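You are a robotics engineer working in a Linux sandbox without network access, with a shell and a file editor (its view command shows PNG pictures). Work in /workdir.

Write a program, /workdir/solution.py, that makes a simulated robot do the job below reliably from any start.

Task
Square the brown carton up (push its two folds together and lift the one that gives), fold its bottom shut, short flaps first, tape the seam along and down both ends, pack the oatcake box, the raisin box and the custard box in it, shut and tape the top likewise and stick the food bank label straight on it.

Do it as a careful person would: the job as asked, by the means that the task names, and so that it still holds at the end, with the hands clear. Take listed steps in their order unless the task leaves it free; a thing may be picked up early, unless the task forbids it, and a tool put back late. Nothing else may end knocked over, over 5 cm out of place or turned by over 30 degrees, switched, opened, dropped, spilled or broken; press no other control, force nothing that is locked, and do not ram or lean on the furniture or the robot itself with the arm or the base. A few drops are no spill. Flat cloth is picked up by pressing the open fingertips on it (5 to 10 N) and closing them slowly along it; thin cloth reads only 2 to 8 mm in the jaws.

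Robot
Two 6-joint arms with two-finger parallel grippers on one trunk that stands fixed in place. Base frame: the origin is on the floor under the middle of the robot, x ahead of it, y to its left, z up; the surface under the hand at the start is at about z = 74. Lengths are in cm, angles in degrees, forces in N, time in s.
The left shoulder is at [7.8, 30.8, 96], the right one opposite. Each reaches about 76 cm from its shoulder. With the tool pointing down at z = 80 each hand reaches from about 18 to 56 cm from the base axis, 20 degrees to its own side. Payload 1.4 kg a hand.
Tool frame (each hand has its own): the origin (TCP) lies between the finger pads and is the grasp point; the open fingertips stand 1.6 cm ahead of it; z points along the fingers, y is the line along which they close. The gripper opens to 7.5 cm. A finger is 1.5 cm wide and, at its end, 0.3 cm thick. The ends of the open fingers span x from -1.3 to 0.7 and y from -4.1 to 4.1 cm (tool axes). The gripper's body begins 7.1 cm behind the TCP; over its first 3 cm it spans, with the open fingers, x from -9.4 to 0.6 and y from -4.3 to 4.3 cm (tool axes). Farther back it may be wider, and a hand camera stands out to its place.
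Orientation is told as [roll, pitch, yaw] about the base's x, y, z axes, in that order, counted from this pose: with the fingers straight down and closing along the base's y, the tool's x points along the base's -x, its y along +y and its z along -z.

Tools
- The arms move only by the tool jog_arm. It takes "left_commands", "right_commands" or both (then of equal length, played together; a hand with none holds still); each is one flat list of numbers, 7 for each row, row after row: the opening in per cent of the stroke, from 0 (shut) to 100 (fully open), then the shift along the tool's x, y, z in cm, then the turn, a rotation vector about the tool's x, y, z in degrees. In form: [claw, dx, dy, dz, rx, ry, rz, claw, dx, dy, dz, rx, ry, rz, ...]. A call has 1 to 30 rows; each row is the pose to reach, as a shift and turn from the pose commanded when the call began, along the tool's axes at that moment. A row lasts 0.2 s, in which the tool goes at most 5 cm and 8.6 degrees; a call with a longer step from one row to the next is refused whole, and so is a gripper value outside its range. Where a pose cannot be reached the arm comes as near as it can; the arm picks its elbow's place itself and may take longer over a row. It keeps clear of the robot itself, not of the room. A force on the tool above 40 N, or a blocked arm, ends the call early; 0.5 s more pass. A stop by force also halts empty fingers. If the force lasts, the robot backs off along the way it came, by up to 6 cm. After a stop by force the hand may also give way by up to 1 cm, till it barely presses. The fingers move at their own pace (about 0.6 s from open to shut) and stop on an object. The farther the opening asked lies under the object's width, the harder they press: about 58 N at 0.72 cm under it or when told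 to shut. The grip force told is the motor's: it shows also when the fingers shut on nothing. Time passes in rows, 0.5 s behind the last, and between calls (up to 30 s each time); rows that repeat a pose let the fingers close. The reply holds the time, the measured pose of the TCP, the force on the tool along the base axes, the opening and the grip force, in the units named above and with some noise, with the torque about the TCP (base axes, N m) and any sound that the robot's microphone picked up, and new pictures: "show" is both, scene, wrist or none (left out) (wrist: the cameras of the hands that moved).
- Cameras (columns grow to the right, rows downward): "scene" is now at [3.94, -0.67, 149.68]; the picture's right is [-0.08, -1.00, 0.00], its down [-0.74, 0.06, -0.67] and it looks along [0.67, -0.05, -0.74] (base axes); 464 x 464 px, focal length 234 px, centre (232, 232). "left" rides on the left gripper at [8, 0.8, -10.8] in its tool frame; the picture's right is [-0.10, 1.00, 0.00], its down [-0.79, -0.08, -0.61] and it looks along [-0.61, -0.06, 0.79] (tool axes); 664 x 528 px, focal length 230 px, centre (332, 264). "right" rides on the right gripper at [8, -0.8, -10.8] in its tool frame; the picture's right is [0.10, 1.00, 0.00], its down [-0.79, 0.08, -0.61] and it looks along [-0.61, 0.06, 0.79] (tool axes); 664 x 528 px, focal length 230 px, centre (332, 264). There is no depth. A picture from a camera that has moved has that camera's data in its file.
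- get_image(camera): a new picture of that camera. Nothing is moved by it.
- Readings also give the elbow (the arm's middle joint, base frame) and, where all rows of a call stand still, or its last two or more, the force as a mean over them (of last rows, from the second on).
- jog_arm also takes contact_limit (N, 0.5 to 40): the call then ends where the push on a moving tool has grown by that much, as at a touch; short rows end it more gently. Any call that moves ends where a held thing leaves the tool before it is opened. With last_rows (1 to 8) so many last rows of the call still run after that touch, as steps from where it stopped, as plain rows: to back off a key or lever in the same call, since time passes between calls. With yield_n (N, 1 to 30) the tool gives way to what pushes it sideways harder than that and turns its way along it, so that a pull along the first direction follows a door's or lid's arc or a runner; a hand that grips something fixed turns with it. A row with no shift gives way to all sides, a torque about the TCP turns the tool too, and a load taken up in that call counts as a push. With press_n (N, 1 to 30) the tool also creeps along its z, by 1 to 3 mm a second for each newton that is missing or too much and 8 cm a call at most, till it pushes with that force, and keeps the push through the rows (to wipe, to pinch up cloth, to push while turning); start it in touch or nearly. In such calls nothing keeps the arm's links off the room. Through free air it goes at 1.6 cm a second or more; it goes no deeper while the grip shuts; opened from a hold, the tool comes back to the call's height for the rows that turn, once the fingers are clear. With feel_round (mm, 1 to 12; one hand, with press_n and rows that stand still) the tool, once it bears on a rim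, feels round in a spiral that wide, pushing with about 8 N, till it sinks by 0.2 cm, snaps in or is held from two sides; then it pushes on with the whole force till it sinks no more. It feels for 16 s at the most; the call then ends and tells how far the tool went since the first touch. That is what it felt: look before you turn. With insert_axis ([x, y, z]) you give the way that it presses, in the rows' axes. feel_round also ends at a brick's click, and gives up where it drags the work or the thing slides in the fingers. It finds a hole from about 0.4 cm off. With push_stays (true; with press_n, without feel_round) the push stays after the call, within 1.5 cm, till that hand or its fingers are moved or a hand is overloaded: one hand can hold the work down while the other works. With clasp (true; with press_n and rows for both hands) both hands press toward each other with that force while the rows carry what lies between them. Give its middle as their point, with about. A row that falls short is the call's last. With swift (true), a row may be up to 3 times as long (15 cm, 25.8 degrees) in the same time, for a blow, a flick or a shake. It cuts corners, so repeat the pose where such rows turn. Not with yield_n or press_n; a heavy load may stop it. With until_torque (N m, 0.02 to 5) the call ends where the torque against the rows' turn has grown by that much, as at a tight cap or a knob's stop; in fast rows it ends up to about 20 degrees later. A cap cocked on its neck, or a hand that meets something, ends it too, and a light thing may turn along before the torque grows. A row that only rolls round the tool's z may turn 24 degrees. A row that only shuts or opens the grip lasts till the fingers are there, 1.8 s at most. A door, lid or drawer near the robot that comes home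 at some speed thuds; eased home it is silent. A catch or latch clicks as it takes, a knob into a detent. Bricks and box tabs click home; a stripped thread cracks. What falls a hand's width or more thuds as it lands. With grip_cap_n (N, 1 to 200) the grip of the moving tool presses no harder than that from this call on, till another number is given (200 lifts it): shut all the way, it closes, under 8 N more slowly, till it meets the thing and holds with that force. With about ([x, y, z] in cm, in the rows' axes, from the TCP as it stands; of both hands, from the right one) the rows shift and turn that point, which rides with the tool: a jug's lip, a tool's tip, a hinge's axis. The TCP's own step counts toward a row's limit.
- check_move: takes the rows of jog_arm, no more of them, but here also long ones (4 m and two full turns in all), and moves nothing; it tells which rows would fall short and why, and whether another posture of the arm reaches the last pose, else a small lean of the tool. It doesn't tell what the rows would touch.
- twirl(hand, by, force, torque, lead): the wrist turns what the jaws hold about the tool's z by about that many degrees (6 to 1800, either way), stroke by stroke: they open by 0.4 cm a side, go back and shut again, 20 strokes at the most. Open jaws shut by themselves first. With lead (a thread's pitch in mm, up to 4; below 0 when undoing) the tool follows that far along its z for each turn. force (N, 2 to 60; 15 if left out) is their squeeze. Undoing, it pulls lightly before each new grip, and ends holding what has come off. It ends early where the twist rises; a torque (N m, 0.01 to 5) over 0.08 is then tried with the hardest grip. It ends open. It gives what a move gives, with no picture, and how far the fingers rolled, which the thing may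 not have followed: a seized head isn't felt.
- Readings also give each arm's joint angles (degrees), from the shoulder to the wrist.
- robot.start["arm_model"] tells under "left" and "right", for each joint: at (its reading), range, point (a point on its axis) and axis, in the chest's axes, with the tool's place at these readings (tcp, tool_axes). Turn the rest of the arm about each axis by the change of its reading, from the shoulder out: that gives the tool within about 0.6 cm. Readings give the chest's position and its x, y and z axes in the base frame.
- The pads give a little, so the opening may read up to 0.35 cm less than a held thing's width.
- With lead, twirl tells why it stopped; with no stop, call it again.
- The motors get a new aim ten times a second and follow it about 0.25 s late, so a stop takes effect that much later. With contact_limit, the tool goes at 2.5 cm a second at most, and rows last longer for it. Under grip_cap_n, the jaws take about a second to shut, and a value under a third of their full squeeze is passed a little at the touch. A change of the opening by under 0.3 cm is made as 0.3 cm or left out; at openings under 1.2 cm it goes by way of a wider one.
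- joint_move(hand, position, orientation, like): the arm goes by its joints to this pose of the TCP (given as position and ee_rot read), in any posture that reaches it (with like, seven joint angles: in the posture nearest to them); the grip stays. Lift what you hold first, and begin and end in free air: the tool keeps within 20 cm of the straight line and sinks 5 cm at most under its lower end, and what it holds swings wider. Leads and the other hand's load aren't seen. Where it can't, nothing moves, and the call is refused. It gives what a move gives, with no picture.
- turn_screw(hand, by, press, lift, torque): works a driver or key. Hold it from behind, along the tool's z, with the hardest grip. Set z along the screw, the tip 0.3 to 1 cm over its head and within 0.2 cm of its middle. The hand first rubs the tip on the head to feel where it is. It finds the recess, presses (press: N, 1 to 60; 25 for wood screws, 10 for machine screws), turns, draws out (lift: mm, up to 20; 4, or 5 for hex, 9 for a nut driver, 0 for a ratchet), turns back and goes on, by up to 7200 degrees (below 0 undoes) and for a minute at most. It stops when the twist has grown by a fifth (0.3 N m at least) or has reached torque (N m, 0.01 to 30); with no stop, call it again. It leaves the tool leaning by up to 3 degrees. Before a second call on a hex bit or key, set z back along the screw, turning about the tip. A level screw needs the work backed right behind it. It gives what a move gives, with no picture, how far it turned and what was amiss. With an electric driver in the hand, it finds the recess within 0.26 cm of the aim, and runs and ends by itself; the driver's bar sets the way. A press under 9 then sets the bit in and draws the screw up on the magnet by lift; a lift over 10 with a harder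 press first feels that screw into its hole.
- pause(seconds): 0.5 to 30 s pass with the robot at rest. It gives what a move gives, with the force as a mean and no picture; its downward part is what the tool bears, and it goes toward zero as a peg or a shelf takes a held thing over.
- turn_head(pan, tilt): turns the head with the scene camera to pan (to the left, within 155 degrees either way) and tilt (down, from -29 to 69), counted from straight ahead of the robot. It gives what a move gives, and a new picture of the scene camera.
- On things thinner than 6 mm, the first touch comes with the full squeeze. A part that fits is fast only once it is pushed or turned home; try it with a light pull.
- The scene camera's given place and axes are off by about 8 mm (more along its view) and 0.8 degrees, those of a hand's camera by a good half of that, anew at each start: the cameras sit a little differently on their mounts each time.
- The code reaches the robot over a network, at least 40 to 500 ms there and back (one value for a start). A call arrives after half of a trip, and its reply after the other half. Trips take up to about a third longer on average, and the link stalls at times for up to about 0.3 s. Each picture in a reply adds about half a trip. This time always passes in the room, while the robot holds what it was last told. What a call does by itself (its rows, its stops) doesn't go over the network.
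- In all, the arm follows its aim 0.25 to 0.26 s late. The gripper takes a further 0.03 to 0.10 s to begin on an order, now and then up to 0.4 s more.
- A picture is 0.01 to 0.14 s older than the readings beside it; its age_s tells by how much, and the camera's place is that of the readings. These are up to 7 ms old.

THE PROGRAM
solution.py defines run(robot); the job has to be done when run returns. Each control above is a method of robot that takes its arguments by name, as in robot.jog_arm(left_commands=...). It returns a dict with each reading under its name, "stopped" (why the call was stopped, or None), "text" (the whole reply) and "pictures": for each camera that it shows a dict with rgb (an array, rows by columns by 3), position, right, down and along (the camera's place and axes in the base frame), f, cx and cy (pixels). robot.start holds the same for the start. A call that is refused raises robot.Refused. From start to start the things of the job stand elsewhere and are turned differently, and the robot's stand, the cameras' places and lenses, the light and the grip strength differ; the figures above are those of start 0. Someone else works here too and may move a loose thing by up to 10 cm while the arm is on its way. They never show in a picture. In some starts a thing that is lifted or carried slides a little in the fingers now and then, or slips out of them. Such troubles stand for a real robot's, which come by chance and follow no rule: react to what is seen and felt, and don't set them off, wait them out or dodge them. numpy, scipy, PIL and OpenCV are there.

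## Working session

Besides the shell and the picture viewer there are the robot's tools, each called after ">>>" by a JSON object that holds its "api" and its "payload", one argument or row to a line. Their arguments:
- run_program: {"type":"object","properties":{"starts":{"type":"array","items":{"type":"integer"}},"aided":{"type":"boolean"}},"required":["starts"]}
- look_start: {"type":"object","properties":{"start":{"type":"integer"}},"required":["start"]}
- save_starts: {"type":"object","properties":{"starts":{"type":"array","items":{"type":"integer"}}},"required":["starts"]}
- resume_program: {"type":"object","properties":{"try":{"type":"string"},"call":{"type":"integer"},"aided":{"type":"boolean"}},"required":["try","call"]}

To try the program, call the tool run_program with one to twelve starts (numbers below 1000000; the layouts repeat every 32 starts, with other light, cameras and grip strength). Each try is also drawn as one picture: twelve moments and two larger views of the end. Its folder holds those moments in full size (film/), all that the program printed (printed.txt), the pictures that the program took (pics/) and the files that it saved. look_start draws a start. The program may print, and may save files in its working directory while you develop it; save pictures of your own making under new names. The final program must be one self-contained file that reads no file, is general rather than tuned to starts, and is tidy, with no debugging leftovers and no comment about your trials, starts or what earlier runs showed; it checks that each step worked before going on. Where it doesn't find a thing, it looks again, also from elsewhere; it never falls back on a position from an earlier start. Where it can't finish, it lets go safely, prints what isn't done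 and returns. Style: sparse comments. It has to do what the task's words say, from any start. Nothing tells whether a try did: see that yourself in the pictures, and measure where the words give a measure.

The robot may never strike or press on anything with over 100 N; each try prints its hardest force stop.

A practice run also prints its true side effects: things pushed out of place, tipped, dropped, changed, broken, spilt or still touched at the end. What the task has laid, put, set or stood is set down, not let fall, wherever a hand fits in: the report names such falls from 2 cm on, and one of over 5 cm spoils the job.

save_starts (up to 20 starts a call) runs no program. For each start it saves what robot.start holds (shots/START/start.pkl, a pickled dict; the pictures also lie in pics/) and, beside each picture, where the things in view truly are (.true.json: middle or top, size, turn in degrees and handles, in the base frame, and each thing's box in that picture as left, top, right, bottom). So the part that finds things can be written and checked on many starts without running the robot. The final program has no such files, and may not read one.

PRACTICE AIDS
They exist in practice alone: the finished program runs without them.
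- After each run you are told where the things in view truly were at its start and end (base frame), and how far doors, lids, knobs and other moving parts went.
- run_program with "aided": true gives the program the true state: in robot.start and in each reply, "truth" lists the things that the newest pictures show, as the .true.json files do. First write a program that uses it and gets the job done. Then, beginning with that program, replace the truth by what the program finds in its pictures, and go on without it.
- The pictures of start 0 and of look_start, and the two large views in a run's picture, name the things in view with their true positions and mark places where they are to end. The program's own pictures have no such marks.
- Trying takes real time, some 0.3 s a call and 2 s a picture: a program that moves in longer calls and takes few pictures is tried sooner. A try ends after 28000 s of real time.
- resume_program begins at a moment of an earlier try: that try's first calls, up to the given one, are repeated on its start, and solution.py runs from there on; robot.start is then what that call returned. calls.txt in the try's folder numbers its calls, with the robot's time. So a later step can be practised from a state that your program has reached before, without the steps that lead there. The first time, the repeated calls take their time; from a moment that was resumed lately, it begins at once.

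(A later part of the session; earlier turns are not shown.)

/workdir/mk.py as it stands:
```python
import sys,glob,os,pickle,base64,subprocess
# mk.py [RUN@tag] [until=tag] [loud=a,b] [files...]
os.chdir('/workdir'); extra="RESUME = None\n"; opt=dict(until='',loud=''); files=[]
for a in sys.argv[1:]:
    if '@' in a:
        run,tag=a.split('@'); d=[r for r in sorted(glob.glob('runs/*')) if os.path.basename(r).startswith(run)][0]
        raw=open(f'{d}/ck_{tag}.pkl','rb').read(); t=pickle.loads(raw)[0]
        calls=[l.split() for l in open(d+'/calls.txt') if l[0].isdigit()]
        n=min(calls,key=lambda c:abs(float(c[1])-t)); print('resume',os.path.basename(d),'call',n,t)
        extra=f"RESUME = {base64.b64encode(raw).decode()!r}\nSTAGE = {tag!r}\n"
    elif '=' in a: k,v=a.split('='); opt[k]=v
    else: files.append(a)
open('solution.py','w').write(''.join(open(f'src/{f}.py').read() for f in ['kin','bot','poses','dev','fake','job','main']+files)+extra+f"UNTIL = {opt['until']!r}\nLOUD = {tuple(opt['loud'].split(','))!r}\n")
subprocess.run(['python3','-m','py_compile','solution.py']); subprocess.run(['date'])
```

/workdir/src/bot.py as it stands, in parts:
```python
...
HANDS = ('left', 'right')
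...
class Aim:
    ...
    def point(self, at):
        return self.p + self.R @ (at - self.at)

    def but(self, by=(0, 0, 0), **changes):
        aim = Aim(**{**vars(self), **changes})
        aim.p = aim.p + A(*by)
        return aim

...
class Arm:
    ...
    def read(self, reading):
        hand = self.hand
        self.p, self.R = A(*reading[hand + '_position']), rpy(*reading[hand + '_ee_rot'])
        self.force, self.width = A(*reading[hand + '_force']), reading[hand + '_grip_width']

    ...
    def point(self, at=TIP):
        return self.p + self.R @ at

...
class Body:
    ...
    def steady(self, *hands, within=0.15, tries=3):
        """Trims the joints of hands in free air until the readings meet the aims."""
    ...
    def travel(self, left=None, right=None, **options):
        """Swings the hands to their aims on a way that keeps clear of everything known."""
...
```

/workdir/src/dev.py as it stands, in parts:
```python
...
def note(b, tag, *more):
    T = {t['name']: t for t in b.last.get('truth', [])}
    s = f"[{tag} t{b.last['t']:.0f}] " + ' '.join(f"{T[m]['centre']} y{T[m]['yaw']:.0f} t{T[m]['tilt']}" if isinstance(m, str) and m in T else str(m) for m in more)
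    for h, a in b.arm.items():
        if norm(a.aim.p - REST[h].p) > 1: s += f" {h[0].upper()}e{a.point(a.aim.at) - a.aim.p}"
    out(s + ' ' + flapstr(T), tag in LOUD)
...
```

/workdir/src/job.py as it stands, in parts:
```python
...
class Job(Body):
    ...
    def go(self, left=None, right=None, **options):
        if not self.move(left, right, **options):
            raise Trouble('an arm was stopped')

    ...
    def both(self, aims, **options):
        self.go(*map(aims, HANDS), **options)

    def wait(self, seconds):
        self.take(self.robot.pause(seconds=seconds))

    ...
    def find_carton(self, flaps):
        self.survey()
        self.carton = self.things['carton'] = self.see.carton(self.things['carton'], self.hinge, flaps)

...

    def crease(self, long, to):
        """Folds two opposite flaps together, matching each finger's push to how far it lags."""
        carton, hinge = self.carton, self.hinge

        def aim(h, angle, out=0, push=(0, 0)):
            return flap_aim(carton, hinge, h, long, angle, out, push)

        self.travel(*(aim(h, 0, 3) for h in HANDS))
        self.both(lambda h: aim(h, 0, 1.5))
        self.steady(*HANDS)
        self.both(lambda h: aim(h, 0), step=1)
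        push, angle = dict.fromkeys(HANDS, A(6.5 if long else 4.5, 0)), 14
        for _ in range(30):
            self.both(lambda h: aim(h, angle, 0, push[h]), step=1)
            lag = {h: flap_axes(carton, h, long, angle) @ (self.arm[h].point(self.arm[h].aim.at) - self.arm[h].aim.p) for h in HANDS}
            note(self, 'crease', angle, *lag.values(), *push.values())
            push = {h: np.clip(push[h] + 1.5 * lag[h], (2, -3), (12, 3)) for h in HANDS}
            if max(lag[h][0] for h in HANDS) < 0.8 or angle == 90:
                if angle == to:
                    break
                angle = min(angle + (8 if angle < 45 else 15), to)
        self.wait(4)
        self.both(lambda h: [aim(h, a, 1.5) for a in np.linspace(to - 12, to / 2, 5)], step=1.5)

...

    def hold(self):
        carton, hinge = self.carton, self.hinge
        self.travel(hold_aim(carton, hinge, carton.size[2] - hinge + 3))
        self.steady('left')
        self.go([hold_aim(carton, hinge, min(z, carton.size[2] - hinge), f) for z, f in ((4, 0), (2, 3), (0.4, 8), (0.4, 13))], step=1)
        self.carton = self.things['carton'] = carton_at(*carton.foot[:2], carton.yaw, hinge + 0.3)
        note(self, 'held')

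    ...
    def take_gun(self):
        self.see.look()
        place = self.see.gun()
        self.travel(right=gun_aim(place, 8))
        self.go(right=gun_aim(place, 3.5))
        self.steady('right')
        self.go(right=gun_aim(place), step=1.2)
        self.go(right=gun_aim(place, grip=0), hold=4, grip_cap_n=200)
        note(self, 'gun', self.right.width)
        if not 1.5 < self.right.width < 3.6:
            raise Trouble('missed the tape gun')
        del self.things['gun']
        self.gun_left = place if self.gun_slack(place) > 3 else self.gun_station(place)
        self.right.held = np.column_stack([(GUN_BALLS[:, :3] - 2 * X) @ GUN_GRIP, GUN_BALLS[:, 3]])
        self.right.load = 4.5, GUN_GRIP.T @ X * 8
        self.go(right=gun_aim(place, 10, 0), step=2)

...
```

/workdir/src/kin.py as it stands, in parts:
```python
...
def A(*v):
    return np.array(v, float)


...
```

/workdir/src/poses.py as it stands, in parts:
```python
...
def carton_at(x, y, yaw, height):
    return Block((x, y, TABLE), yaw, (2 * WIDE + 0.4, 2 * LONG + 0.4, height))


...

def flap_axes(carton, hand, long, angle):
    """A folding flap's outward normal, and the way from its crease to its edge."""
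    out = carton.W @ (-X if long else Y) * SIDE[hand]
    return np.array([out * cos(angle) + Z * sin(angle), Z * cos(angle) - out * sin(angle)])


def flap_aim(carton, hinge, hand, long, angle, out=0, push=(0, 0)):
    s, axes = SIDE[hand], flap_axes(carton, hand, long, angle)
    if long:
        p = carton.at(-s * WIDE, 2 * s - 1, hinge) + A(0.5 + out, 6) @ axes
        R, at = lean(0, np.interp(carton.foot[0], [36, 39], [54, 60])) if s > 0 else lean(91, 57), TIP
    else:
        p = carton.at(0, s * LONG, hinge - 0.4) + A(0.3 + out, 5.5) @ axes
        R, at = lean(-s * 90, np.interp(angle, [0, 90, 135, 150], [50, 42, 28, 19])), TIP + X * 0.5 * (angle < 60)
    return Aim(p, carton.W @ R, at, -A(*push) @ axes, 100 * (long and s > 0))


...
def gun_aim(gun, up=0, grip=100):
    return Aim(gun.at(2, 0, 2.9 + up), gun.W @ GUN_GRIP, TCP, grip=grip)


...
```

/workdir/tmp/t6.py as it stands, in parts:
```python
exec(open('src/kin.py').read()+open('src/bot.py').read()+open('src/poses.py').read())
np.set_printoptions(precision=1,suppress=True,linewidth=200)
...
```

>>> {"api": "resume_program", "payload": {
  "try": "063_start27",
  "call": 77,
  "aided": true
}}

```text
start 27: the program ran to its end; ended at 274 s after 67 calls; force stops 0; side effects: wj carton is still touched; wj carton left bottom is still touched; wj carton front bottom is still touched; wj gun is still touched; picture: runs/065_start27/film.png
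truly, at the start (base frame, cm): brown carton middle [43.8, -4.0, 74.2], turned -91.0 degrees; oatcake box middle [36.5, 20.0, 76.0], turned -87.0 degrees; brown carton inside top [39.3, -3.9, 81.8], turned -91.0 degrees; raisin box middle [46.7, 25.9, 75.8], turned 72.0 degrees; custard box middle [58.1, 17.8, 76.1], turned 4.0 degrees; food bank label middle [69.0, 10.0, 81.5], turned -90.0 degrees; brown carton front bottom flap middle [34.9, -3.8, 74.2], turned to 0.0 degrees (shut 90.0, open 0.0); brown carton left bottom flap middle [35.3, -0.3, 74.8], turned to 0.0 degrees (shut 90.0, open 0.0); brown carton back bottom flap middle [34.7, -18.8, 75.1], turned to 0.0 degrees (shut 90.0, open 0.0); brown carton left wall middle [43.8, -0.4, 74.8], turned to 2.0 degrees (shut 90.0, open 0.0); brown carton back wall middle [43.6, -18.9, 75.1], turned to 178.0 degrees (shut 90.0, open 0.0); brown carton front top flap middle [52.6, -4.1, 74.2], turned to 0.0 degrees (shut 90.0, open 0.0); brown carton left top flap middle [52.3, -0.5, 74.8], turned to 0.0 degrees (shut 90.0, open 0.0); brown carton back top flap middle [52.5, -19.1, 75.1], turned to 0.0 degrees (shut 90.0, open 0.0); red tape gun middle [53.4, -39.6, 76.9], turned 10.0 degrees
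truly, at the end (base frame, cm): brown carton middle [37.3, 0.3, 86.6], turned -97.0 degrees; oatcake box middle [40.2, 38.5, 76.0], turned -89.0 degrees; raisin box middle [31.3, 40.6, 75.8], turned 91.0 degrees; custard box middle [52.2, 42.6, 76.1], turned 0.0 degrees; food bank label middle [69.0, 10.0, 81.5], turned -90.0 degrees; brown carton left bottom flap middle [45.7, 6.7, 90.8], turned to 97.9 degrees (shut 90.0, open 0.0); brown carton front bottom flap middle [39.7, 0.0, 94.7], turned to 38.8 degrees (shut 90.0, open 0.0); red tape gun middle [54.6, -38.5, 76.9], turned 28.0 degrees; brown carton back bottom flap middle [50.3, -1.4, 94.8], turned to 36.3 degrees (shut 90.0, open 0.0); brown carton back wall middle [52.6, -1.7, 86.6], turned to 91.1 degrees (shut 90.0, open 0.0); brown carton right bottom flap middle [44.2, -8.0, 91.3], turned to 90.4 degrees (shut 90.0, open 0.0); brown carton front top flap middle [37.2, 0.3, 77.8], turned to -2.5 degrees (shut 90.0, open 0.0); label feeder middle [71.6, 10.0, 77.7], turned -90.0 degrees; carton leaflet middle [87.9, -25.0, 87.3], turned -90.0 degrees
truly, parts that move: brown carton front bottom flap turns from 90 (shut) to 0 (open) degrees: 0 at the start, 0 to 68.6 on the way, 38.8 at the end; brown carton left bottom flap turns from 90 (shut) to 0 (open) degrees: 0 at the start, 0 to 155.7 on the way, 97.9 at the end; brown carton back bottom flap turns from 90 (shut) to 0 (open) degrees: 0 at the start, -0.4 to 73 on the way, 36.3 at the end; brown carton left wall turns from 90 (shut) to 0 (open) degrees: 2 at the start, 2 to 92 on the way, 88.9 at the end; brown carton back wall turns from 90 (shut) to 0 (open) degrees: 178 at the start, 88 to 178 on the way, 91.1 at the end; brown carton front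 top flap turns from 90 (shut) to 0 (open) degrees: 0 at the start, -8.8 to 1.5 on the way, -2.5 at the end; brown carton left top flap turns from 90 (shut) to 0 (open) degrees: 0 at the start, 0 to 0 on the way, 0 at the end; brown carton back top flap turns from 90 (shut) to 0 (open) degrees: 0 at the start, 0 to 14 on the way, 2.4 at the end
.5] [4.5 -0.2] Le[0.2 -0.3 0.2] Re[0.1 0.3 0.1] lbf=76 lw=91 rbf=74
[crease t178] 91 [-0.2 -0.1] [0. 0.2] [4.6 1. ] [4.6 0.3] Le[0.3 0.1 -0.2] Re[0.1 0.2 0. ] lbf=99 lw=91 rbf=92
[crease t179] 106 [-0.3 -0.3] [-0.5 -0.4] [4.3 0.8] [4.6 0.6] Le[-0.1 0.4 -0.2] Re[-0.3 -0.5 -0.3] lbf=117 lw=91 rbf=115
[crease t180] 121 [-0.2 -0.1] [-0.3 -0.1] [3.8 0.4] [3.9 0.1] Le[-0.1 0.2 -0.1] Re[-0.2 -0.3 -0.2] lbf=131 lw=91 rbf=129
[crease t181] 136 [-0. -0.1] [-0.1 -0.1] [3.5 0.2] [3.4 -0.1] Le[0.1 0.1 0. ] Re[-0.1 -0.1 0. ] lbf=144 lw=91 rbf=141
[crease t182] 148 [-0. -0.] [-0.1 -0.1] [3.4 0.1] [3.3 -0.3] Le[0. 0.1 0. ] Re[-0.1 -0.1 -0. ] lbf=156 lw=91 rbf=154
[short t190] Le[0. -0. -0.3] Re[-0.1 -0. -0.4] lbf=92 lw=91 rbf=91
[crease t202] 14 [-0.1 0.2] [-0.8 0.1] [6.5 0. ] [6.5 0. ] Le[0.2 -0.  0.1] Re[-0.8 -0. -0.1] bbf=16 fbf=16 lbf=92 lw=92 rbf=91
[crease t203] 22 [0.1 -0.4] [0.2 0.1] [6.3 0.2] [5.3 0.2] Le[-0.3 -0.2 -0.3] Re[0.2 -0.1 0.1] bbf=17 fbf=19 lbf=92 lw=92 rbf=91
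[crease t204] 30 [0.1 -0.4] [0.7 -0. ] [6.5 -0.3] [5.7 0.3] Le[-0.3 -0.4 -0.3] Re[0.6 -0.1 0.3] bbf=20 fbf=26 lbf=92 lw=92 rbf=91
[crease t204] 38 [0.3 -0.4] [0.7 -0.2] [6.7 -0.9] [6.7 0.2] Le[-0.5 -0.4 -0.2] Re[0.6 -0.1 0.3] bbf=29 btf=2 fbf=32 lbf=92 lw=92 rbf=91
[crease t205] 46 [0.1 -0.4] [-0.6 -0.2] [7.1 -1.6] [7.7 -0. ] Le[-0.4 -0.4 -0.2] Re[-0.3 0. -0.6] bbf=52 btf=2 fbf=42 lbf=92 lw=92 rbf=91
[crease t206] 61 [0. -0.1] [-1.1 0.1] [7.3 -2.1] [6.7 -0.4] Le[-0.1 -0.4 -0. ] Re[-0.6 -0.1 -0.9] bbf=73 btf=6 fbf=57 ftf=-2 lbf=92 lw=92 rbf=91
[crease t207] 76 [1. 0.6] [-0.2 0.2] [7.4 -2.3] [5.1 -0.3] Le[0.3 -0.5 1.1] Re[-0.3 -0.3 -0.2] bbf=66 btf=11 fbf=59 ftf=-6 lbf=92 lw=92 rbf=91
[crease t208] 76 [1. 0.6] [-0.2 0.1] [8.9 -1.4] [4.8 0. ] Le[0.3 -0.6 1.1] Re[-0.2 -0.3 -0.2] bbf=66 btf=11 fbf=59 ftf=-6 lbf=92 lw=92 rbf=91
[crease t209] 76 [0.9 0.5] [-0.2 0.1] [10.3 -0.6] [4.5 0.2] Le[0.3 -0.6 1. ] Re[-0.2 -0.3 -0.2] bbf=66 btf=11 fbf=59 ftf=-6 lbf=92 lw=92 rbf=91
[crease t210] 76 [0.2 0.3] [-0.2 0.2] [11.6 0.2] [4.2 0.4] Le[0.3 -0.6 0.3] Re[-0.3 -0.3 -0.2] bbf=66 btf=10 fbf=68 ftf=-5 lbf=92 lw=92 rbf=91
[crease t211] 90 [1.5 0.4] [1.1 -0.7] [11.9 0.7] [3.8 0.8] Le[0.4 -0.6 1.5] Re[0.6 -0.4 1.1] bbf=66 btf=14 fbf=69 ftf=-9 lbf=92 lw=92 rbf=91
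   carton [42.6 -0.3 86.5] 176 up -1.0 
fold1 224.0
[held t263] Le[-1.9 0.3 -0.4] bbf=36 btf=2 fbf=39 ftf=-3 lbf=98 lw=89 rbf=90
[gun t274] 0.0 Le[-1.9 0.3 -0.4] Re[1.7 0.7 2.6] bbf=36 fbf=39 ftf=-2 lbf=98 lw=89 rbf=90
TROUBLE tape1 missed the tape gun 273.9
```

```bash
cd /workdir && python3 - <<'E'
p=open('src/poses.py').read()
p=p.replace("def flap_axes(carton, hand, long, angle):\n    \"\"\"A folding flap's outward normal, and the way from its crease to its edge.\"\"\"","def flap_axes(carton, hand, long, angle):\n    \"\"\"A folding flap's outward normal, and the way from its crease to its edge.\"\"\"")
p=p.replace("angle, out=0, push=(0, 0)):","angle, out=0, push=0):").replace("-A(*push) @ axes, 100","-push * axes[0], 100").replace("A(0.5 + out, 6) @ axes","A(0.5 + out, np.interp(angle, [30, 90], [6, 5.5])) @ axes")
open('src/poses.py','w').write(p)
j=open('src/job.py').read()
a=j.index('    def crease'); b=j.index('    def hold(self)')
j=j[:a]+'''    def crease(self, long, steps):
        """Folds two opposite flaps through pairs of angles, matching each finger's push to how far it lags."""
        carton, hinge = self.carton, self.hinge

        def aim(h, angle, out=0, push=0):
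            return flap_aim(carton, hinge, h, long, angle, out, push)

        self.travel(*(aim(h, 0, 3) for h in HANDS))
        self.both(lambda h: aim(h, 0, 1.5))
        self.steady(*HANDS)
        self.both(lambda h: aim(h, 0), step=1)
        push = dict.fromkeys(HANDS, 6.5 if long else 4.5)
        for step in steps:
            angle = dict(zip(HANDS, step))
            for _ in range(3):
                self.both(lambda h: aim(h, angle[h], 0, push[h]), step=1)
                lag = {h: flap_axes(carton, h, long, angle[h])[0] @ (self.arm[h].point(self.arm[h].aim.at) - self.arm[h].aim.p) for h in HANDS}
                note(self, 'crease' if long else 'crs', step, A(*lag.values()), A(*push.values()))
                for h in HANDS:
                    push[h] = 11 if angle[h] == 90 and long else np.clip(push[h] + 1.8 * lag[h], 2, 12)
                if all(lag[h] < 0.8 or angle[h] == 90 for h in HANDS):
                    break
        self.wait(4)
        to = steps[-1][0]
        self.both(lambda h: [aim(h, a, 1.5) for a in np.linspace(to - 12, to / 2, 5)], step=1.5)

    def fold(self):
        carton, hinge = self.carton, self.hinge
        self.crease(False, [(a, a) for a in (14, 24, 34, 46, 60, 75, 92, 110, 130, 146)])
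        self.both(lambda h: flap_aim(carton, hinge, h, False, 50, 4), step=2)
        note(self, 'short')
        self.crease(True, [(14, 14), (22, 22), (30, 28), (40, 30), (52, 30), (66, 30), (80, 30), (90, 30),
                           (90, 40), (90, 52), (90, 66), (90, 80), (90, 90), (90, 90)])
        self.go(self.left.aim.but((0, 3, 4)), self.right.aim.but((-1, -6, 3)))
        note(self, 'short')
        self.things['carton'] = carton_at(*carton.foot[:2], carton.yaw, hinge + 4.8)
        self.find_carton(53)

'''+j[b:]
j=j.replace('''        self.go(right=gun_aim(place, 3.5))
        self.steady('right')
        self.go(right=gun_aim(place), step=1.2)
''','''        self.go(right=gun_aim(place, 3.5))
        self.steady('right')
        note(self, 'gun', self.right.width, place.foot, place.yaw, self.right.q)
        self.go(right=gun_aim(place), step=1.2, show='wrist')
        note(self, 'gun', self.right.width, self.right.force)
''')
open('src/job.py','w').write(j)
E
python3 mk.py 063@upend until=turn1 loud=clasp,crease,short,held,gun,wall,up,top,swung && python3 dry.py 27 v
```

```text
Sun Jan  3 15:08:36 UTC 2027
resume 063_start27 call ['77', '163.9', 's', 'jog_arm'] 163.9
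27 end turn1 360.3 cpu 2 [39. -1.] []
```

>>> {"api": "resume_program", "payload": {
  "try": "063_start27",
  "call": 77,
  "aided": true
}}

```text
start 27: the program crashed; ended at 334 s after 98 calls; force stops 0; side effects: none; picture: runs/066_start27/film.png
truly, at the start (base frame, cm): brown carton middle [43.8, -4.0, 74.2], turned -91.0 degrees; oatcake box middle [36.5, 20.0, 76.0], turned -87.0 degrees; brown carton inside top [39.3, -3.9, 81.8], turned -91.0 degrees; raisin box middle [46.7, 25.9, 75.8], turned 72.0 degrees; custard box middle [58.1, 17.8, 76.1], turned 4.0 degrees; food bank label middle [69.0, 10.0, 81.5], turned -90.0 degrees; brown carton front bottom flap middle [34.9, -3.8, 74.2], turned to 0.0 degrees (shut 90.0, open 0.0); brown carton left bottom flap middle [35.3, -0.3, 74.8], turned to 0.0 degrees (shut 90.0, open 0.0); brown carton back bottom flap middle [34.7, -18.8, 75.1], turned to 0.0 degrees (shut 90.0, open 0.0); brown carton left wall middle [43.8, -0.4, 74.8], turned to 2.0 degrees (shut 90.0, open 0.0); brown carton back wall middle [43.6, -18.9, 75.1], turned to 178.0 degrees (shut 90.0, open 0.0); brown carton front top flap middle [52.6, -4.1, 74.2], turned to 0.0 degrees (shut 90.0, open 0.0); brown carton left top flap middle [52.3, -0.5, 74.8], turned to 0.0 degrees (shut 90.0, open 0.0); brown carton back top flap middle [52.5, -19.1, 75.1], turned to 0.0 degrees (shut 90.0, open 0.0); red tape gun middle [53.4, -39.6, 76.9], turned 10.0 degrees
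truly, at the end (base frame, cm): brown carton middle [33.0, 0.0, 86.6], turned -78.0 degrees; oatcake box middle [40.2, 38.5, 76.0], turned -89.0 degrees; raisin box middle [31.3, 40.6, 75.8], turned 91.0 degrees; custard box middle [52.2, 42.6, 76.1], turned 0.0 degrees; food bank label middle [69.0, 10.0, 81.5], turned -90.0 degrees; red tape gun middle [52.9, -40.5, 76.9], turned 57.0 degrees
truly, parts that move: brown carton front bottom flap turns from 90 (shut) to 0 (open) degrees: 0 at the start, 0 to 90.3 on the way, 53.3 at the end; brown carton left bottom flap turns from 90 (shut) to 0 (open) degrees: 0 at the start, 0 to 157.9 on the way, 93 at the end; brown carton back bottom flap turns from 90 (shut) to 0 (open) degrees: 0 at the start, -1.7 to 23.6 on the way, -1.7 at the end; brown carton left wall turns from 90 (shut) to 0 (open) degrees: 2 at the start, 2 to 92.4 on the way, 90.2 at the end; brown carton back wall turns from 90 (shut) to 0 (open) degrees: 178 at the start, 87.6 to 178 on the way, 92.6 at the end; brown carton front top flap turns from 90 (shut) to 0 (open) degrees: 0 at the start, -0.8 to 7.7 on the way, -0.5 at the end; brown carton left top flap turns from 90 (shut) to 0 (open) degrees: 0 at the start, 0 to 0 on the way, 0 at the end; brown carton back top flap turns from 90 (shut) to 0 (open) degrees: 0 at the start, -1.7 to 1.4 on the way, 0.1 at the end
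[11. 2.] Le[-0.1 0.2 -0.2] Re[0.2 -0.  0.7] bbf=14 fbf=90 lbf=93 lw=92 rbf=90
[crease t214] (90, 80) [-0.2 2.1] [11.  3.3] Le[-0.1 0.3 -0.2] Re[0.5 0. 2. ] bbf=16 fbf=90 lbf=93 lw=92 rbf=90
[crease t215] (90, 80) [-0.2 1.9] [11. 7.] Le[-0.1 0.3 -0.2] Re[0.4 -0.  1.9] bbf=17 fbf=90 lbf=93 lw=92 rbf=90
[crease t216] (90, 80) [-0.2 1.7] [11. 10.5] Le[-0.1 0.3 -0.2] Re[0.3 -0.1 1.7] bbf=17 fbf=90 lbf=93 lw=92 rbf=90
[crease t217] (90, 90) [-0.2 2.4] [11. 12.] Le[-0.1 0.2 -0.2] Re[0.3 -0.2 2.4] bbf=18 fbf=90 lbf=93 lw=92 rbf=90
[crease t218] (90, 90) [-0.2 2.4] [11. 11.] Le[-0.1 0.2 -0.2] Re[0.3 -0.1 2.4] bbf=18 fbf=90 lbf=93 lw=92 rbf=90
[short t226] Le[0.  0. -0.1] Re[-0. -0. -0.3] bbf=9 fbf=52 ftf=2 lbf=93 lw=90 rbf=90
   carton [35.4  0.7 86.6] -13 up 1.0 lbf=93 lw=90
fold1 231.2
[held t273] Le[-1.4 0.2 -0.2] bbf=9 fbf=90 lbf=94 lw=90 rbf=90
[gun t280] 7.47 [51.4 -50.4 74. ] 79.0 [-34.9 86.  13.8 93.4 62.8 62.9] Le[-1.5 0.2 -0.2] Re[-0.2 0.2 -1.9] bbf=9 fbf=90 lbf=94 lw=90 rbf=90
[gun t281] 7.47 [2.2 -2.1 0.1] Le[-1.5 0.2 -0.2] Re[-0.9 0.7 -0.5] bbf=9 fbf=90 lbf=94 rbf=90
[gun t283] 2.18 Le[-1.5 0.2 -0.2] Re[-0.5 0.6 -0.7] bbf=9 fbf=90 lbf=94 rbf=90
   roller off [-0.7  0.  -0.3]
[wall t300] [0. -15.1 -6.4] Le[-1.6 0.2 -0.2] Re[-1. -4.1 -0.9] bbf=9 fbf=90 ftf=7 lbf=99 rbf=90
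[up t304] -0.4 [0.3 -14.1 -0.3] Le[-1.6 0.2 -0.2] Re[0.5 0.9 0.1] bbf=9 fbf=90 ftf=7 lbf=98 rbf=90
[up t305] 0.2 [0.7 -13.4  1. ] Le[-1.6 0.2 -0.2] Re[1.1 1.5 0.8] bbf=9 fbf=90 ftf=8 lbf=98 rbf=90
[top t310] [-1.7 -11.9 -1.1] Le[-1.6 0.2 -0.2] Re[-4.2 -10.4 -2.1] bbf=9 fbf=90 ftf=8 lbf=96 rbf=90
Traceback (most recent call last):
  File "solution.py", line 1183, in run
    try: getattr(b, f)(*args)
         ~~~~~~~~~~~~~^^^^^^^
  File "solution.py", line 1056, in tape_half
    self.find_carton(90)
    ~~~~~~~~~~~~~~~~^^^^
  File "solution.py", line 907, in find_carton
    self.carton = self.things['carton'] = self.see.carton(self.things['carton'], self.hinge, flaps)
                                          ~~~~~~~~~~~~~~~^^^^^^^^^^^^^^^^^^^^^^^^^^^^^^^^^^^^^^^^^^
  File "solution.py", line 622, in carton
    s.keep('carton', guess, hinge, flaps); c, R = true_carton(s.new)
                                           ^^^^
TypeError: cannot unpack non-iterable NoneType object
```

```bash
cd /workdir && wc -l src/*.py && cat src/kin.py src/bot.py
```

```text
   210 src/bot.py
    48 src/core0.py
    64 src/dbg.py
    43 src/dev.py
    25 src/exp1.py
    35 src/exp10.py
    21 src/exp11.py
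    20 src/exp12.py
    26 src/exp13.py
    25 src/exp14.py
    21 src/exp15.py
    42 src/exp16.py
    24 src/exp17.py
    20 src/exp18.py
    52 src/exp19.py
    24 src/exp2.py
    26 src/exp20.py
    24 src/exp21.py
    28 src/exp22.py
    16 src/exp23.py
    12 src/exp24.py
    15 src/exp25.py
    21 src/exp26.py
    12 src/exp27.py
    14 src/exp3.py
    30 src/exp4.py
    13 src/exp5.py
    14 src/exp6.py
    21 src/exp7.py
    28 src/exp8.py
    36 src/exp9.py
    64 src/fake.py
    28 src/gunlib.py
   536 src/job.py
   172 src/kin.py
    12 src/main.py
   149 src/poses.py
    11 src/tiplib.py
    16 src/x1.py
  1998 total
from itertools import product

import cv2
import numpy as np
from scipy.spatial.transform import Rotation as Rot

X, Y, Z = np.eye(3)
DOWN = np.diag([-1.0, 1.0, -1.0])


def A(*v):
    return np.array(v, float)


def norm(v):
    return float(np.linalg.norm(v))


def unit(v):
    return np.asarray(v, float) / norm(v)


def sin(a):
    return np.sin(np.radians(a))


def cos(a):
    return np.cos(np.radians(a))


def wrap(a, period=360):
    return (a + period / 2) % period - period / 2


def heading(v):
    return float(np.degrees(np.arctan2(v[1], v[0])))


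def rotv(v):
    return cv2.Rodrigues(np.radians(np.asarray(v, float)))[0]


def logr(R):
    return Rot.from_matrix(R).as_rotvec(degrees=True)


def rpy(r, p, y):
    return rotv(Z * y) @ rotv(Y * p) @ rotv(X * r) @ DOWN


def to_rpy(R):
    return Rot.from_matrix(R @ DOWN).as_euler('xyz', degrees=True)


def frame(z, x):
    z = unit(z)
    x = unit(x - z * np.dot(x, z))
    return np.column_stack([x, np.cross(z, x), z])


def lean(way, tilt, roll=0):
    """Fingers tilted from straight down toward a heading, then rolled."""
    return rotv(Z * way) @ rotv(-Y * tilt) @ rotv(Z * roll) @ DOWN


# ---------------------------------------------------------------- arm model

SIDE = {'left': 1, 'right': -1}
UPPER, FORE, BEND, WRIST, HAND, CRANK = 26.4, 25.22, 13.76, 7.4, 16.55, 4.45
LIMITS = np.array([[-148, 173], [-88, 118], [16, 175], [-88, 88], [2, 178], [-118, 118]], float)
STIFFNESS = A(80, 80, 80, 10, 10, 10)
FRICTION = A(0.33, 0.52, 0.55, 0.6, 0.52, 0.35)


def ik(hand, p, R):
    """Joint angles for a TCP pose, and their least distance from a limit."""
    s, z = SIDE[hand], R[:, 2]
    w = p - CRANK * R[:, 0] - HAND * z - A(6, 30 * s, 96)
    az = np.arctan2(w[1], w[0])
    e, n = A(np.cos(az), np.sin(az), 0), A(-np.sin(az), np.cos(az), 0)
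    side = np.arcsin(np.clip(z @ n, -1, 1))
    pitch = (np.arctan2(z @ e, z[2]) + 0.5) % (2 * np.pi) - 0.5
    r = np.hypot(w[0], w[1]) - 2 - WRIST * np.sin(pitch)
    v = w[2] - WRIST * np.cos(pitch)
    c = (r * r + v * v - UPPER ** 2 - FORE ** 2) / (2 * UPPER * FORE)
    elbow = np.arccos(np.clip(c, -1, 1))
    shoulder = np.arctan2(r, v) - np.arctan2(FORE * np.sin(elbow), UPPER + FORE * np.cos(elbow))
    x0 = np.cos(pitch) * e - np.sin(pitch) * Z
    roll = np.arctan2(R[:, 0] @ np.cross(z, x0), R[:, 0] @ x0)
    q = np.degrees([-s * az, shoulder, elbow, pitch - shoulder - elbow, s * side, -s * roll])
    q += [0, 0, BEND, -BEND, 90, 0]
    return q, min((q - LIMITS[:, 0]).min(), (LIMITS[:, 1] - q).min()) + min(0, (1 - c) * 200)


def chain(hand, q):
    """TCP pose, and a point and the axis of each joint."""
    s = SIDE[hand]
    e, n = A(cos(q[0]), -s * sin(q[0]), 0), A(s * sin(q[0]), cos(q[0]), 0)
    pitch, side, roll = q[1] + q[2] + q[3], s * (q[4] - 90), -s * q[5]
    p0 = A(6, 30 * s, 96)
    p1 = p0 + 2 * e
    p2 = p1 + UPPER * (sin(q[1]) * e + cos(q[1]) * Z)
    p3 = p2 + FORE * (sin(q[1] + q[2] - BEND) * e + cos(q[1] + q[2] - BEND) * Z)
    d = sin(pitch) * e + cos(pitch) * Z
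    p4 = p3 + WRIST * d
    z, x0 = cos(side) * d + sin(side) * n, cos(pitch) * e - sin(pitch) * Z
    x = cos(roll) * x0 + sin(roll) * np.cross(z, x0)
    R = np.column_stack([x, np.cross(z, x), z])
    return p4 + CRANK * x + HAND * z, R, np.array([p0, p1, p2, p3, p4, p4]), np.array([-s * Z, n, n, n, -s * x0, -s * z])


def fk(hand, q):
    return chain(hand, q)[:2]


def give(hand, q, point, force):
    """Degrees by which the joints must be aimed further to exert a force at a point."""
    points, axes = chain(hand, q)[2:]
    return np.degrees(np.cross(axes, point - points) @ force / 100 / STIFFNESS)



# ---------------------------------------------------------------- arm shape

PLATE = A(16, 87)
FINGER = np.array([[-0.3, 0.1, 1.0, 0.6], [-0.6, 0.3, -0.6, 0.9], [-0.6, 0.6, -2.6, 1.2], [-2.6, 0.6, -2.6, 1.1],
                   [-1, 1, -5, 1.7], [-4.2, 1, -5, 1.7]])
PALM = np.array([[x, y, -7.4, 1.6] for x in (-0.9, -4.4, -7.9) for y in (-2.8, 0, 2.8)]
                + [[-4.4, 0, -11.5, 3], [-4.4, 0, -16.5, 3.2], [1.5, 0, -12.2, 0.9], [5, 0, -12, 0.9], [8.5, 0, -11.6, 1.9]])


def balls(hand, q, width=0):
    """The hand and forearm as spheres (x, y, z, radius); the fingers come first."""
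    p, R, joints, axes = chain(hand, q)
    finger = FINGER + [0, width / 2, 0, 0]
    tool = np.vstack([finger, finger * [1, -1, 1, 1], PALM])
    arm = [[*(joints[4] + SIDE[hand] * axes[4] * 6.5), 3.8], [*joints[3], 3.8]]
    arm += [[*(joints[2] + (joints[3] - joints[2]) * t), 3.5] for t in (0, 0.3, 0.55, 0.8)]
    return np.vstack([np.column_stack([p + tool[:, :3] @ R.T, tool[:, 3]]), arm])


def off_plate(s):
    d = s[:, [0, 2]] - PLATE
    return (np.linalg.norm(np.maximum(d, 0), axis=1) + np.minimum(d.max(1), 0) - s[:, 3]).min()


def apart(a, b):
    return (np.linalg.norm(a[:, None, :3] - b[None, :, :3], axis=2) - a[:, None, 3] - b[None, :, 3]).min()


class Block:
    """An upright cuboid: the middle of its underside, its turn and its size."""

    def __init__(self, foot, yaw, size):
        self.foot, self.yaw, self.size, self.W = A(*foot), yaw, A(*size), rotv(Z * yaw)

    def at(self, x=0, y=0, z=0):
        return self.foot + self.W @ A(x, y, z)

    def corners(self):
        return np.array([self.at(*(self.size * (x, y, z))) for z in (0, 1)
                         for x, y in ((0.5, 0.5), (0.5, -0.5), (-0.5, -0.5), (-0.5, 0.5))])

    def rim(self):
        """Points round the lower edge, as spheres of no size."""
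        c = self.corners()[:4] + Z
        points = np.vstack([np.linspace(a, b, int(norm(b - a) / 2) + 2) for a, b in zip(c, np.roll(c, 1, 0))])
        return np.column_stack([points, np.zeros(len(points))])

    def gap(self, s):
        d = np.abs((s[:, :3] - self.at(z=self.size[2] / 2)) @ self.W) - self.size / 2
        return (np.linalg.norm(np.maximum(d, 0), axis=1) + np.minimum(d.max(1), 0) - s[:, 3]).min()

# ---------------------------------------------------------------- motion

HANDS = ('left', 'right')
TCP, TIP = A(0, 0, 0), A(-0.1, 0, 1.6)
CLEAR = 3.0


class Trouble(Exception):
    pass


class Aim:
    """Where the tool point `at` is to be, the tool's axes, the force it exerts and the grip."""

    def __init__(self, p, R, at=TIP, f=(0, 0, 0), grip=None):
        self.p, self.R, self.at, self.f, self.grip = A(*p), R, A(*at), A(*f), grip

    def point(self, at):
        return self.p + self.R @ (at - self.at)

    def but(self, by=(0, 0, 0), **changes):
        aim = Aim(**{**vars(self), **changes})
        aim.p = aim.p + A(*by)
        return aim

    def joints(self, hand):
        return ik(hand, self.point(TCP), self.R)


REST = {hand: Aim((17, 47 * s, 101), lean(55 * s, 8), TCP) for hand, s in SIDE.items()}


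class Arm:
    def __init__(self, hand, reading):
        self.hand, self.load, self.held = hand, None, None
        self.grip = 100 if reading[hand + '_grip_width'] > 7 else 0
        self.read(reading)
        self.settle()

    def read(self, reading):
        hand = self.hand
        self.p, self.R = A(*reading[hand + '_position']), rpy(*reading[hand + '_ee_rot'])
        self.force, self.width = A(*reading[hand + '_force']), reading[hand + '_grip_width']

    def settle(self):
        self.sent = self.p, self.R
        self.aim = Aim(self.p, self.R, TCP, grip=self.grip)
        self.q, self.play, self.trim = self.aim.joints(self.hand)[0], np.zeros(6), np.zeros(6)

    def point(self, at=TIP):
        return self.p + self.R @ at

    def command(self, aim):
        """The pose to ask for, so that the soft joints come to rest at the aim."""
        q = aim.joints(self.hand)[0]
        self.play = np.clip(self.play + (q - self.q) / 0.12, -1, 1)
        self.trim = self.trim * np.exp(-norm(q - self.q) / 40)
        self.q, self.aim, self.grip = q, aim, aim.grip
        ask = q + self.play * FRICTION + self.trim + give(self.hand, q, aim.p, aim.f)
        if self.load:
            ask += give(self.hand, q, aim.point(self.load[1]), self.load[0] * Z)
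        return fk(self.hand, np.clip(ask, LIMITS[:, 0] + 0.7, LIMITS[:, 1] - 0.7))


def between(hand, a, b, t, swing):
    f = a.f + (b.f - a.f) * t
    if swing:
        qa, qb = a.joints(hand)[0], b.joints(hand)[0]
        p, R = fk(hand, qa + (qb - qa) * t)
        return Aim(p + R @ b.at, R, b.at, f, b.grip)
    start = a.point(b.at)
    return Aim(start + (b.p - start) * t, a.R @ rotv(logr(a.R.T @ b.R) * t), b.at, f, b.grip)


def span(a, b, step, turn):
    return max(norm(b[0] - a[0]) / step, norm(logr(a[1].T @ b[1])) / turn)


class Body:
    def __init__(self, robot):
        self.robot, self.last = robot, robot.start
        self.arm = {hand: Arm(hand, robot.start) for hand in HANDS}
        self.left, self.right = self.arm['left'], self.arm['right']

    def blocks(self):
        return [Block((60, 0, 64), 0, (90, 200, 10))]

    def take(self, reply):
        self.last = reply
        for arm in self.arm.values():
            arm.read(reply)
        return reply

    def move(self, left=None, right=None, step=4.0, turn=7.5, hold=0, swing=False, **options):
        """Runs the hands through their aims together; False if the robot stopped short."""
        ways = {h: list(w) if isinstance(w, (list, tuple)) else [w]
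                for h, w in zip(HANDS, (left, right)) if w is not None}
        rows = {h: [] for h in ways}
        for k in range(max(map(len, ways.values()))):
            legs, count = {}, 1
            for h, way in ways.items():
                a, b = self.arm[h].aim, way[min(k, len(way) - 1)]
                b = b.but(grip=a.grip) if b.grip is None else b
                poses = [between(h, a, b, t, swing) for t in np.linspace(0, 1, 5 if swing else 2)]
                poses = [(m.point(TCP), m.R) for m in poses]
                length = sum(span(p, q, step, turn) for p, q in zip(poses, poses[1:]))
                legs[h], count = (a, b), max(count, int(np.ceil(max(length, norm(b.f - a.f) / 2.5))))
            for i in range(1, count + 1):
                for h, (a, b) in legs.items():
                    rows[h].append((*self.arm[h].command(between(h, a, b, i / count, swing)), b.grip))
        return self.play({h: r + r[-1:] * hold for h, r in rows.items()}, **options)

    def play(self, rows, **options):
        queue, at = [], {h: self.arm[h].sent for h in rows}
        for row in zip(*rows.values()):
            row = dict(zip(rows, row))
            count = int(max(span(at[h], row[h], 4.9, 8.4) for h in row)) + 1
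            for t in np.arange(1, count + 1) / count:
                queue.append({h: (at[h][0] + (p - at[h][0]) * t, at[h][1] @ rotv(logr(at[h][1].T @ R) * t), grip)
                              for h, (p, R, grip) in row.items()})
            at = row
        for i in range(0, len(queue), 30):
            part, commands = queue[i:i + 30], {}
            for h in rows:
                p, R = self.arm[h].sent
                commands[h + '_commands'] = [float(v) for row in part for v in
                                             (row[h][2], *(R.T @ (row[h][0] - p)), *logr(R.T @ row[h][1]))]
                self.arm[h].sent = part[-1][h][:2]
            reply = self.take(self.robot.jog_arm(**commands, **options))
            if reply['stopped'] or 'out of reach' in reply['text']:
                for h in HANDS if reply['stopped'] else rows:
                    self.arm[h].settle()
                return False
        return True

    def steady(self, *hands, within=0.15, tries=3):
        """Trims the joints of hands in free air until the readings meet the aims."""
        for _ in range(tries):
            rows = {}
            for h in hands:
                arm = self.arm[h]
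                if norm(arm.point(arm.aim.at) - arm.aim.p) > within:
                    error = arm.q - ik(h, arm.p, arm.R)[0]
                    off = np.abs(error) > 0.1
                    arm.trim = arm.trim + np.where(off & (arm.play * error > 0), np.clip(error, -3, 3), 0)
                    arm.play = np.where(off, np.sign(error), arm.play)
                    rows[h] = [(*arm.command(arm.aim), arm.grip)]
            if not rows or not self.play(rows):
                break


    def shape(self, hand, q):
        arm = self.arm[hand]
        s = balls(hand, q, arm.grip * 0.075)
        if arm.held is None:
            return s
        p, R = fk(hand, q)
        return np.vstack([s, np.column_stack([p + arm.held[:, :3] @ R.T, arm.held[:, 3]])])

    def leeway(self, q, hands):
        s = {h: self.shape(h, q[h]) for h in HANDS}
        moving = np.vstack([s[h] for h in hands])
        return min(apart(*s.values()) - 1, off_plate(moving) + 1, *(b.gap(moving) for b in self.blocks()))

    def routes(self, start, goal):
        def raised(q, by, hands):
            return {h: q[h] + A(0, -by, 0, 0, 0, 0) * (h in hands) for h in HANDS}

        both = [h for h in HANDS if goal[h] is not start[h]]
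        rest = {h: REST[h].joints(h)[0] if h in both else start[h] for h in HANDS}
        stops = [[]] + [[{**start, h: goal[h]}] for h in both if len(both) == 2] + [[rest], [rest, {**goal, 'left': rest['left']}]]
        for middle in stops:
            for up, down in ((0, 0), (0, 10), (10, 0), (10, 10), (10, 22), (22, 10), (22, 22), (35, 35)):
                way = [start, *middle, goal]
                path = [start]
                for a, b in zip(way, way[1:]):
                    hands = [h for h in HANDS if a[h] is not b[h]]
                    path += [raised(a, up, hands)] * (up > 0) + [raised(b, down, hands)] * (down > 0) + [b]
                yield path

    def travel(self, left=None, right=None, **options):
        """Swings the hands to their aims on a way that keeps clear of everything known."""
        aims = {h: aim for h, aim in zip(HANDS, (left, right)) if aim is not None}
        start = {h: self.arm[h].q for h in HANDS}
        goal = {**start, **{h: aim.joints(h)[0] for h, aim in aims.items()}}
        ends = [(q, min(self.leeway(q, aims), CLEAR) - 0.4) for q in (start, goal)]
        best = -np.inf, None
        for path in self.routes(start, goal):
            worst = 0
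            for a, b in zip(path, path[1:]):
                count = int(max(np.abs(a[h] - b[h]).max() for h in aims) / 4) + 2
                for t in np.arange(1, count + 1) / count:
                    q = {h: a[h] + (b[h] - a[h]) * t for h in HANDS}
                    need = min(CLEAR, *(gap + 0.04 * max(norm(q[h] - end[h]) for h in aims) for end, gap in ends))
                    worst = min(worst, self.leeway(q, aims) - need)
                    if worst < best[0]:
                        break
            if worst > best[0]:
                best = worst, path
            if worst == 0:
                break
        if best[0] < -2:
            raise Trouble('no free way for the arms')
        ways = {h: [Aim(*fk(h, q[h]), TCP) for q in best[1][1:-1]] + [aim] for h, aim in aims.items()}
        if not self.move(**ways, swing=True, **options):
            raise Trouble('an arm was stopped on its way')

    def rest(self, *hands):
        self.travel(**{h: REST[h] for h in hands or HANDS})
```

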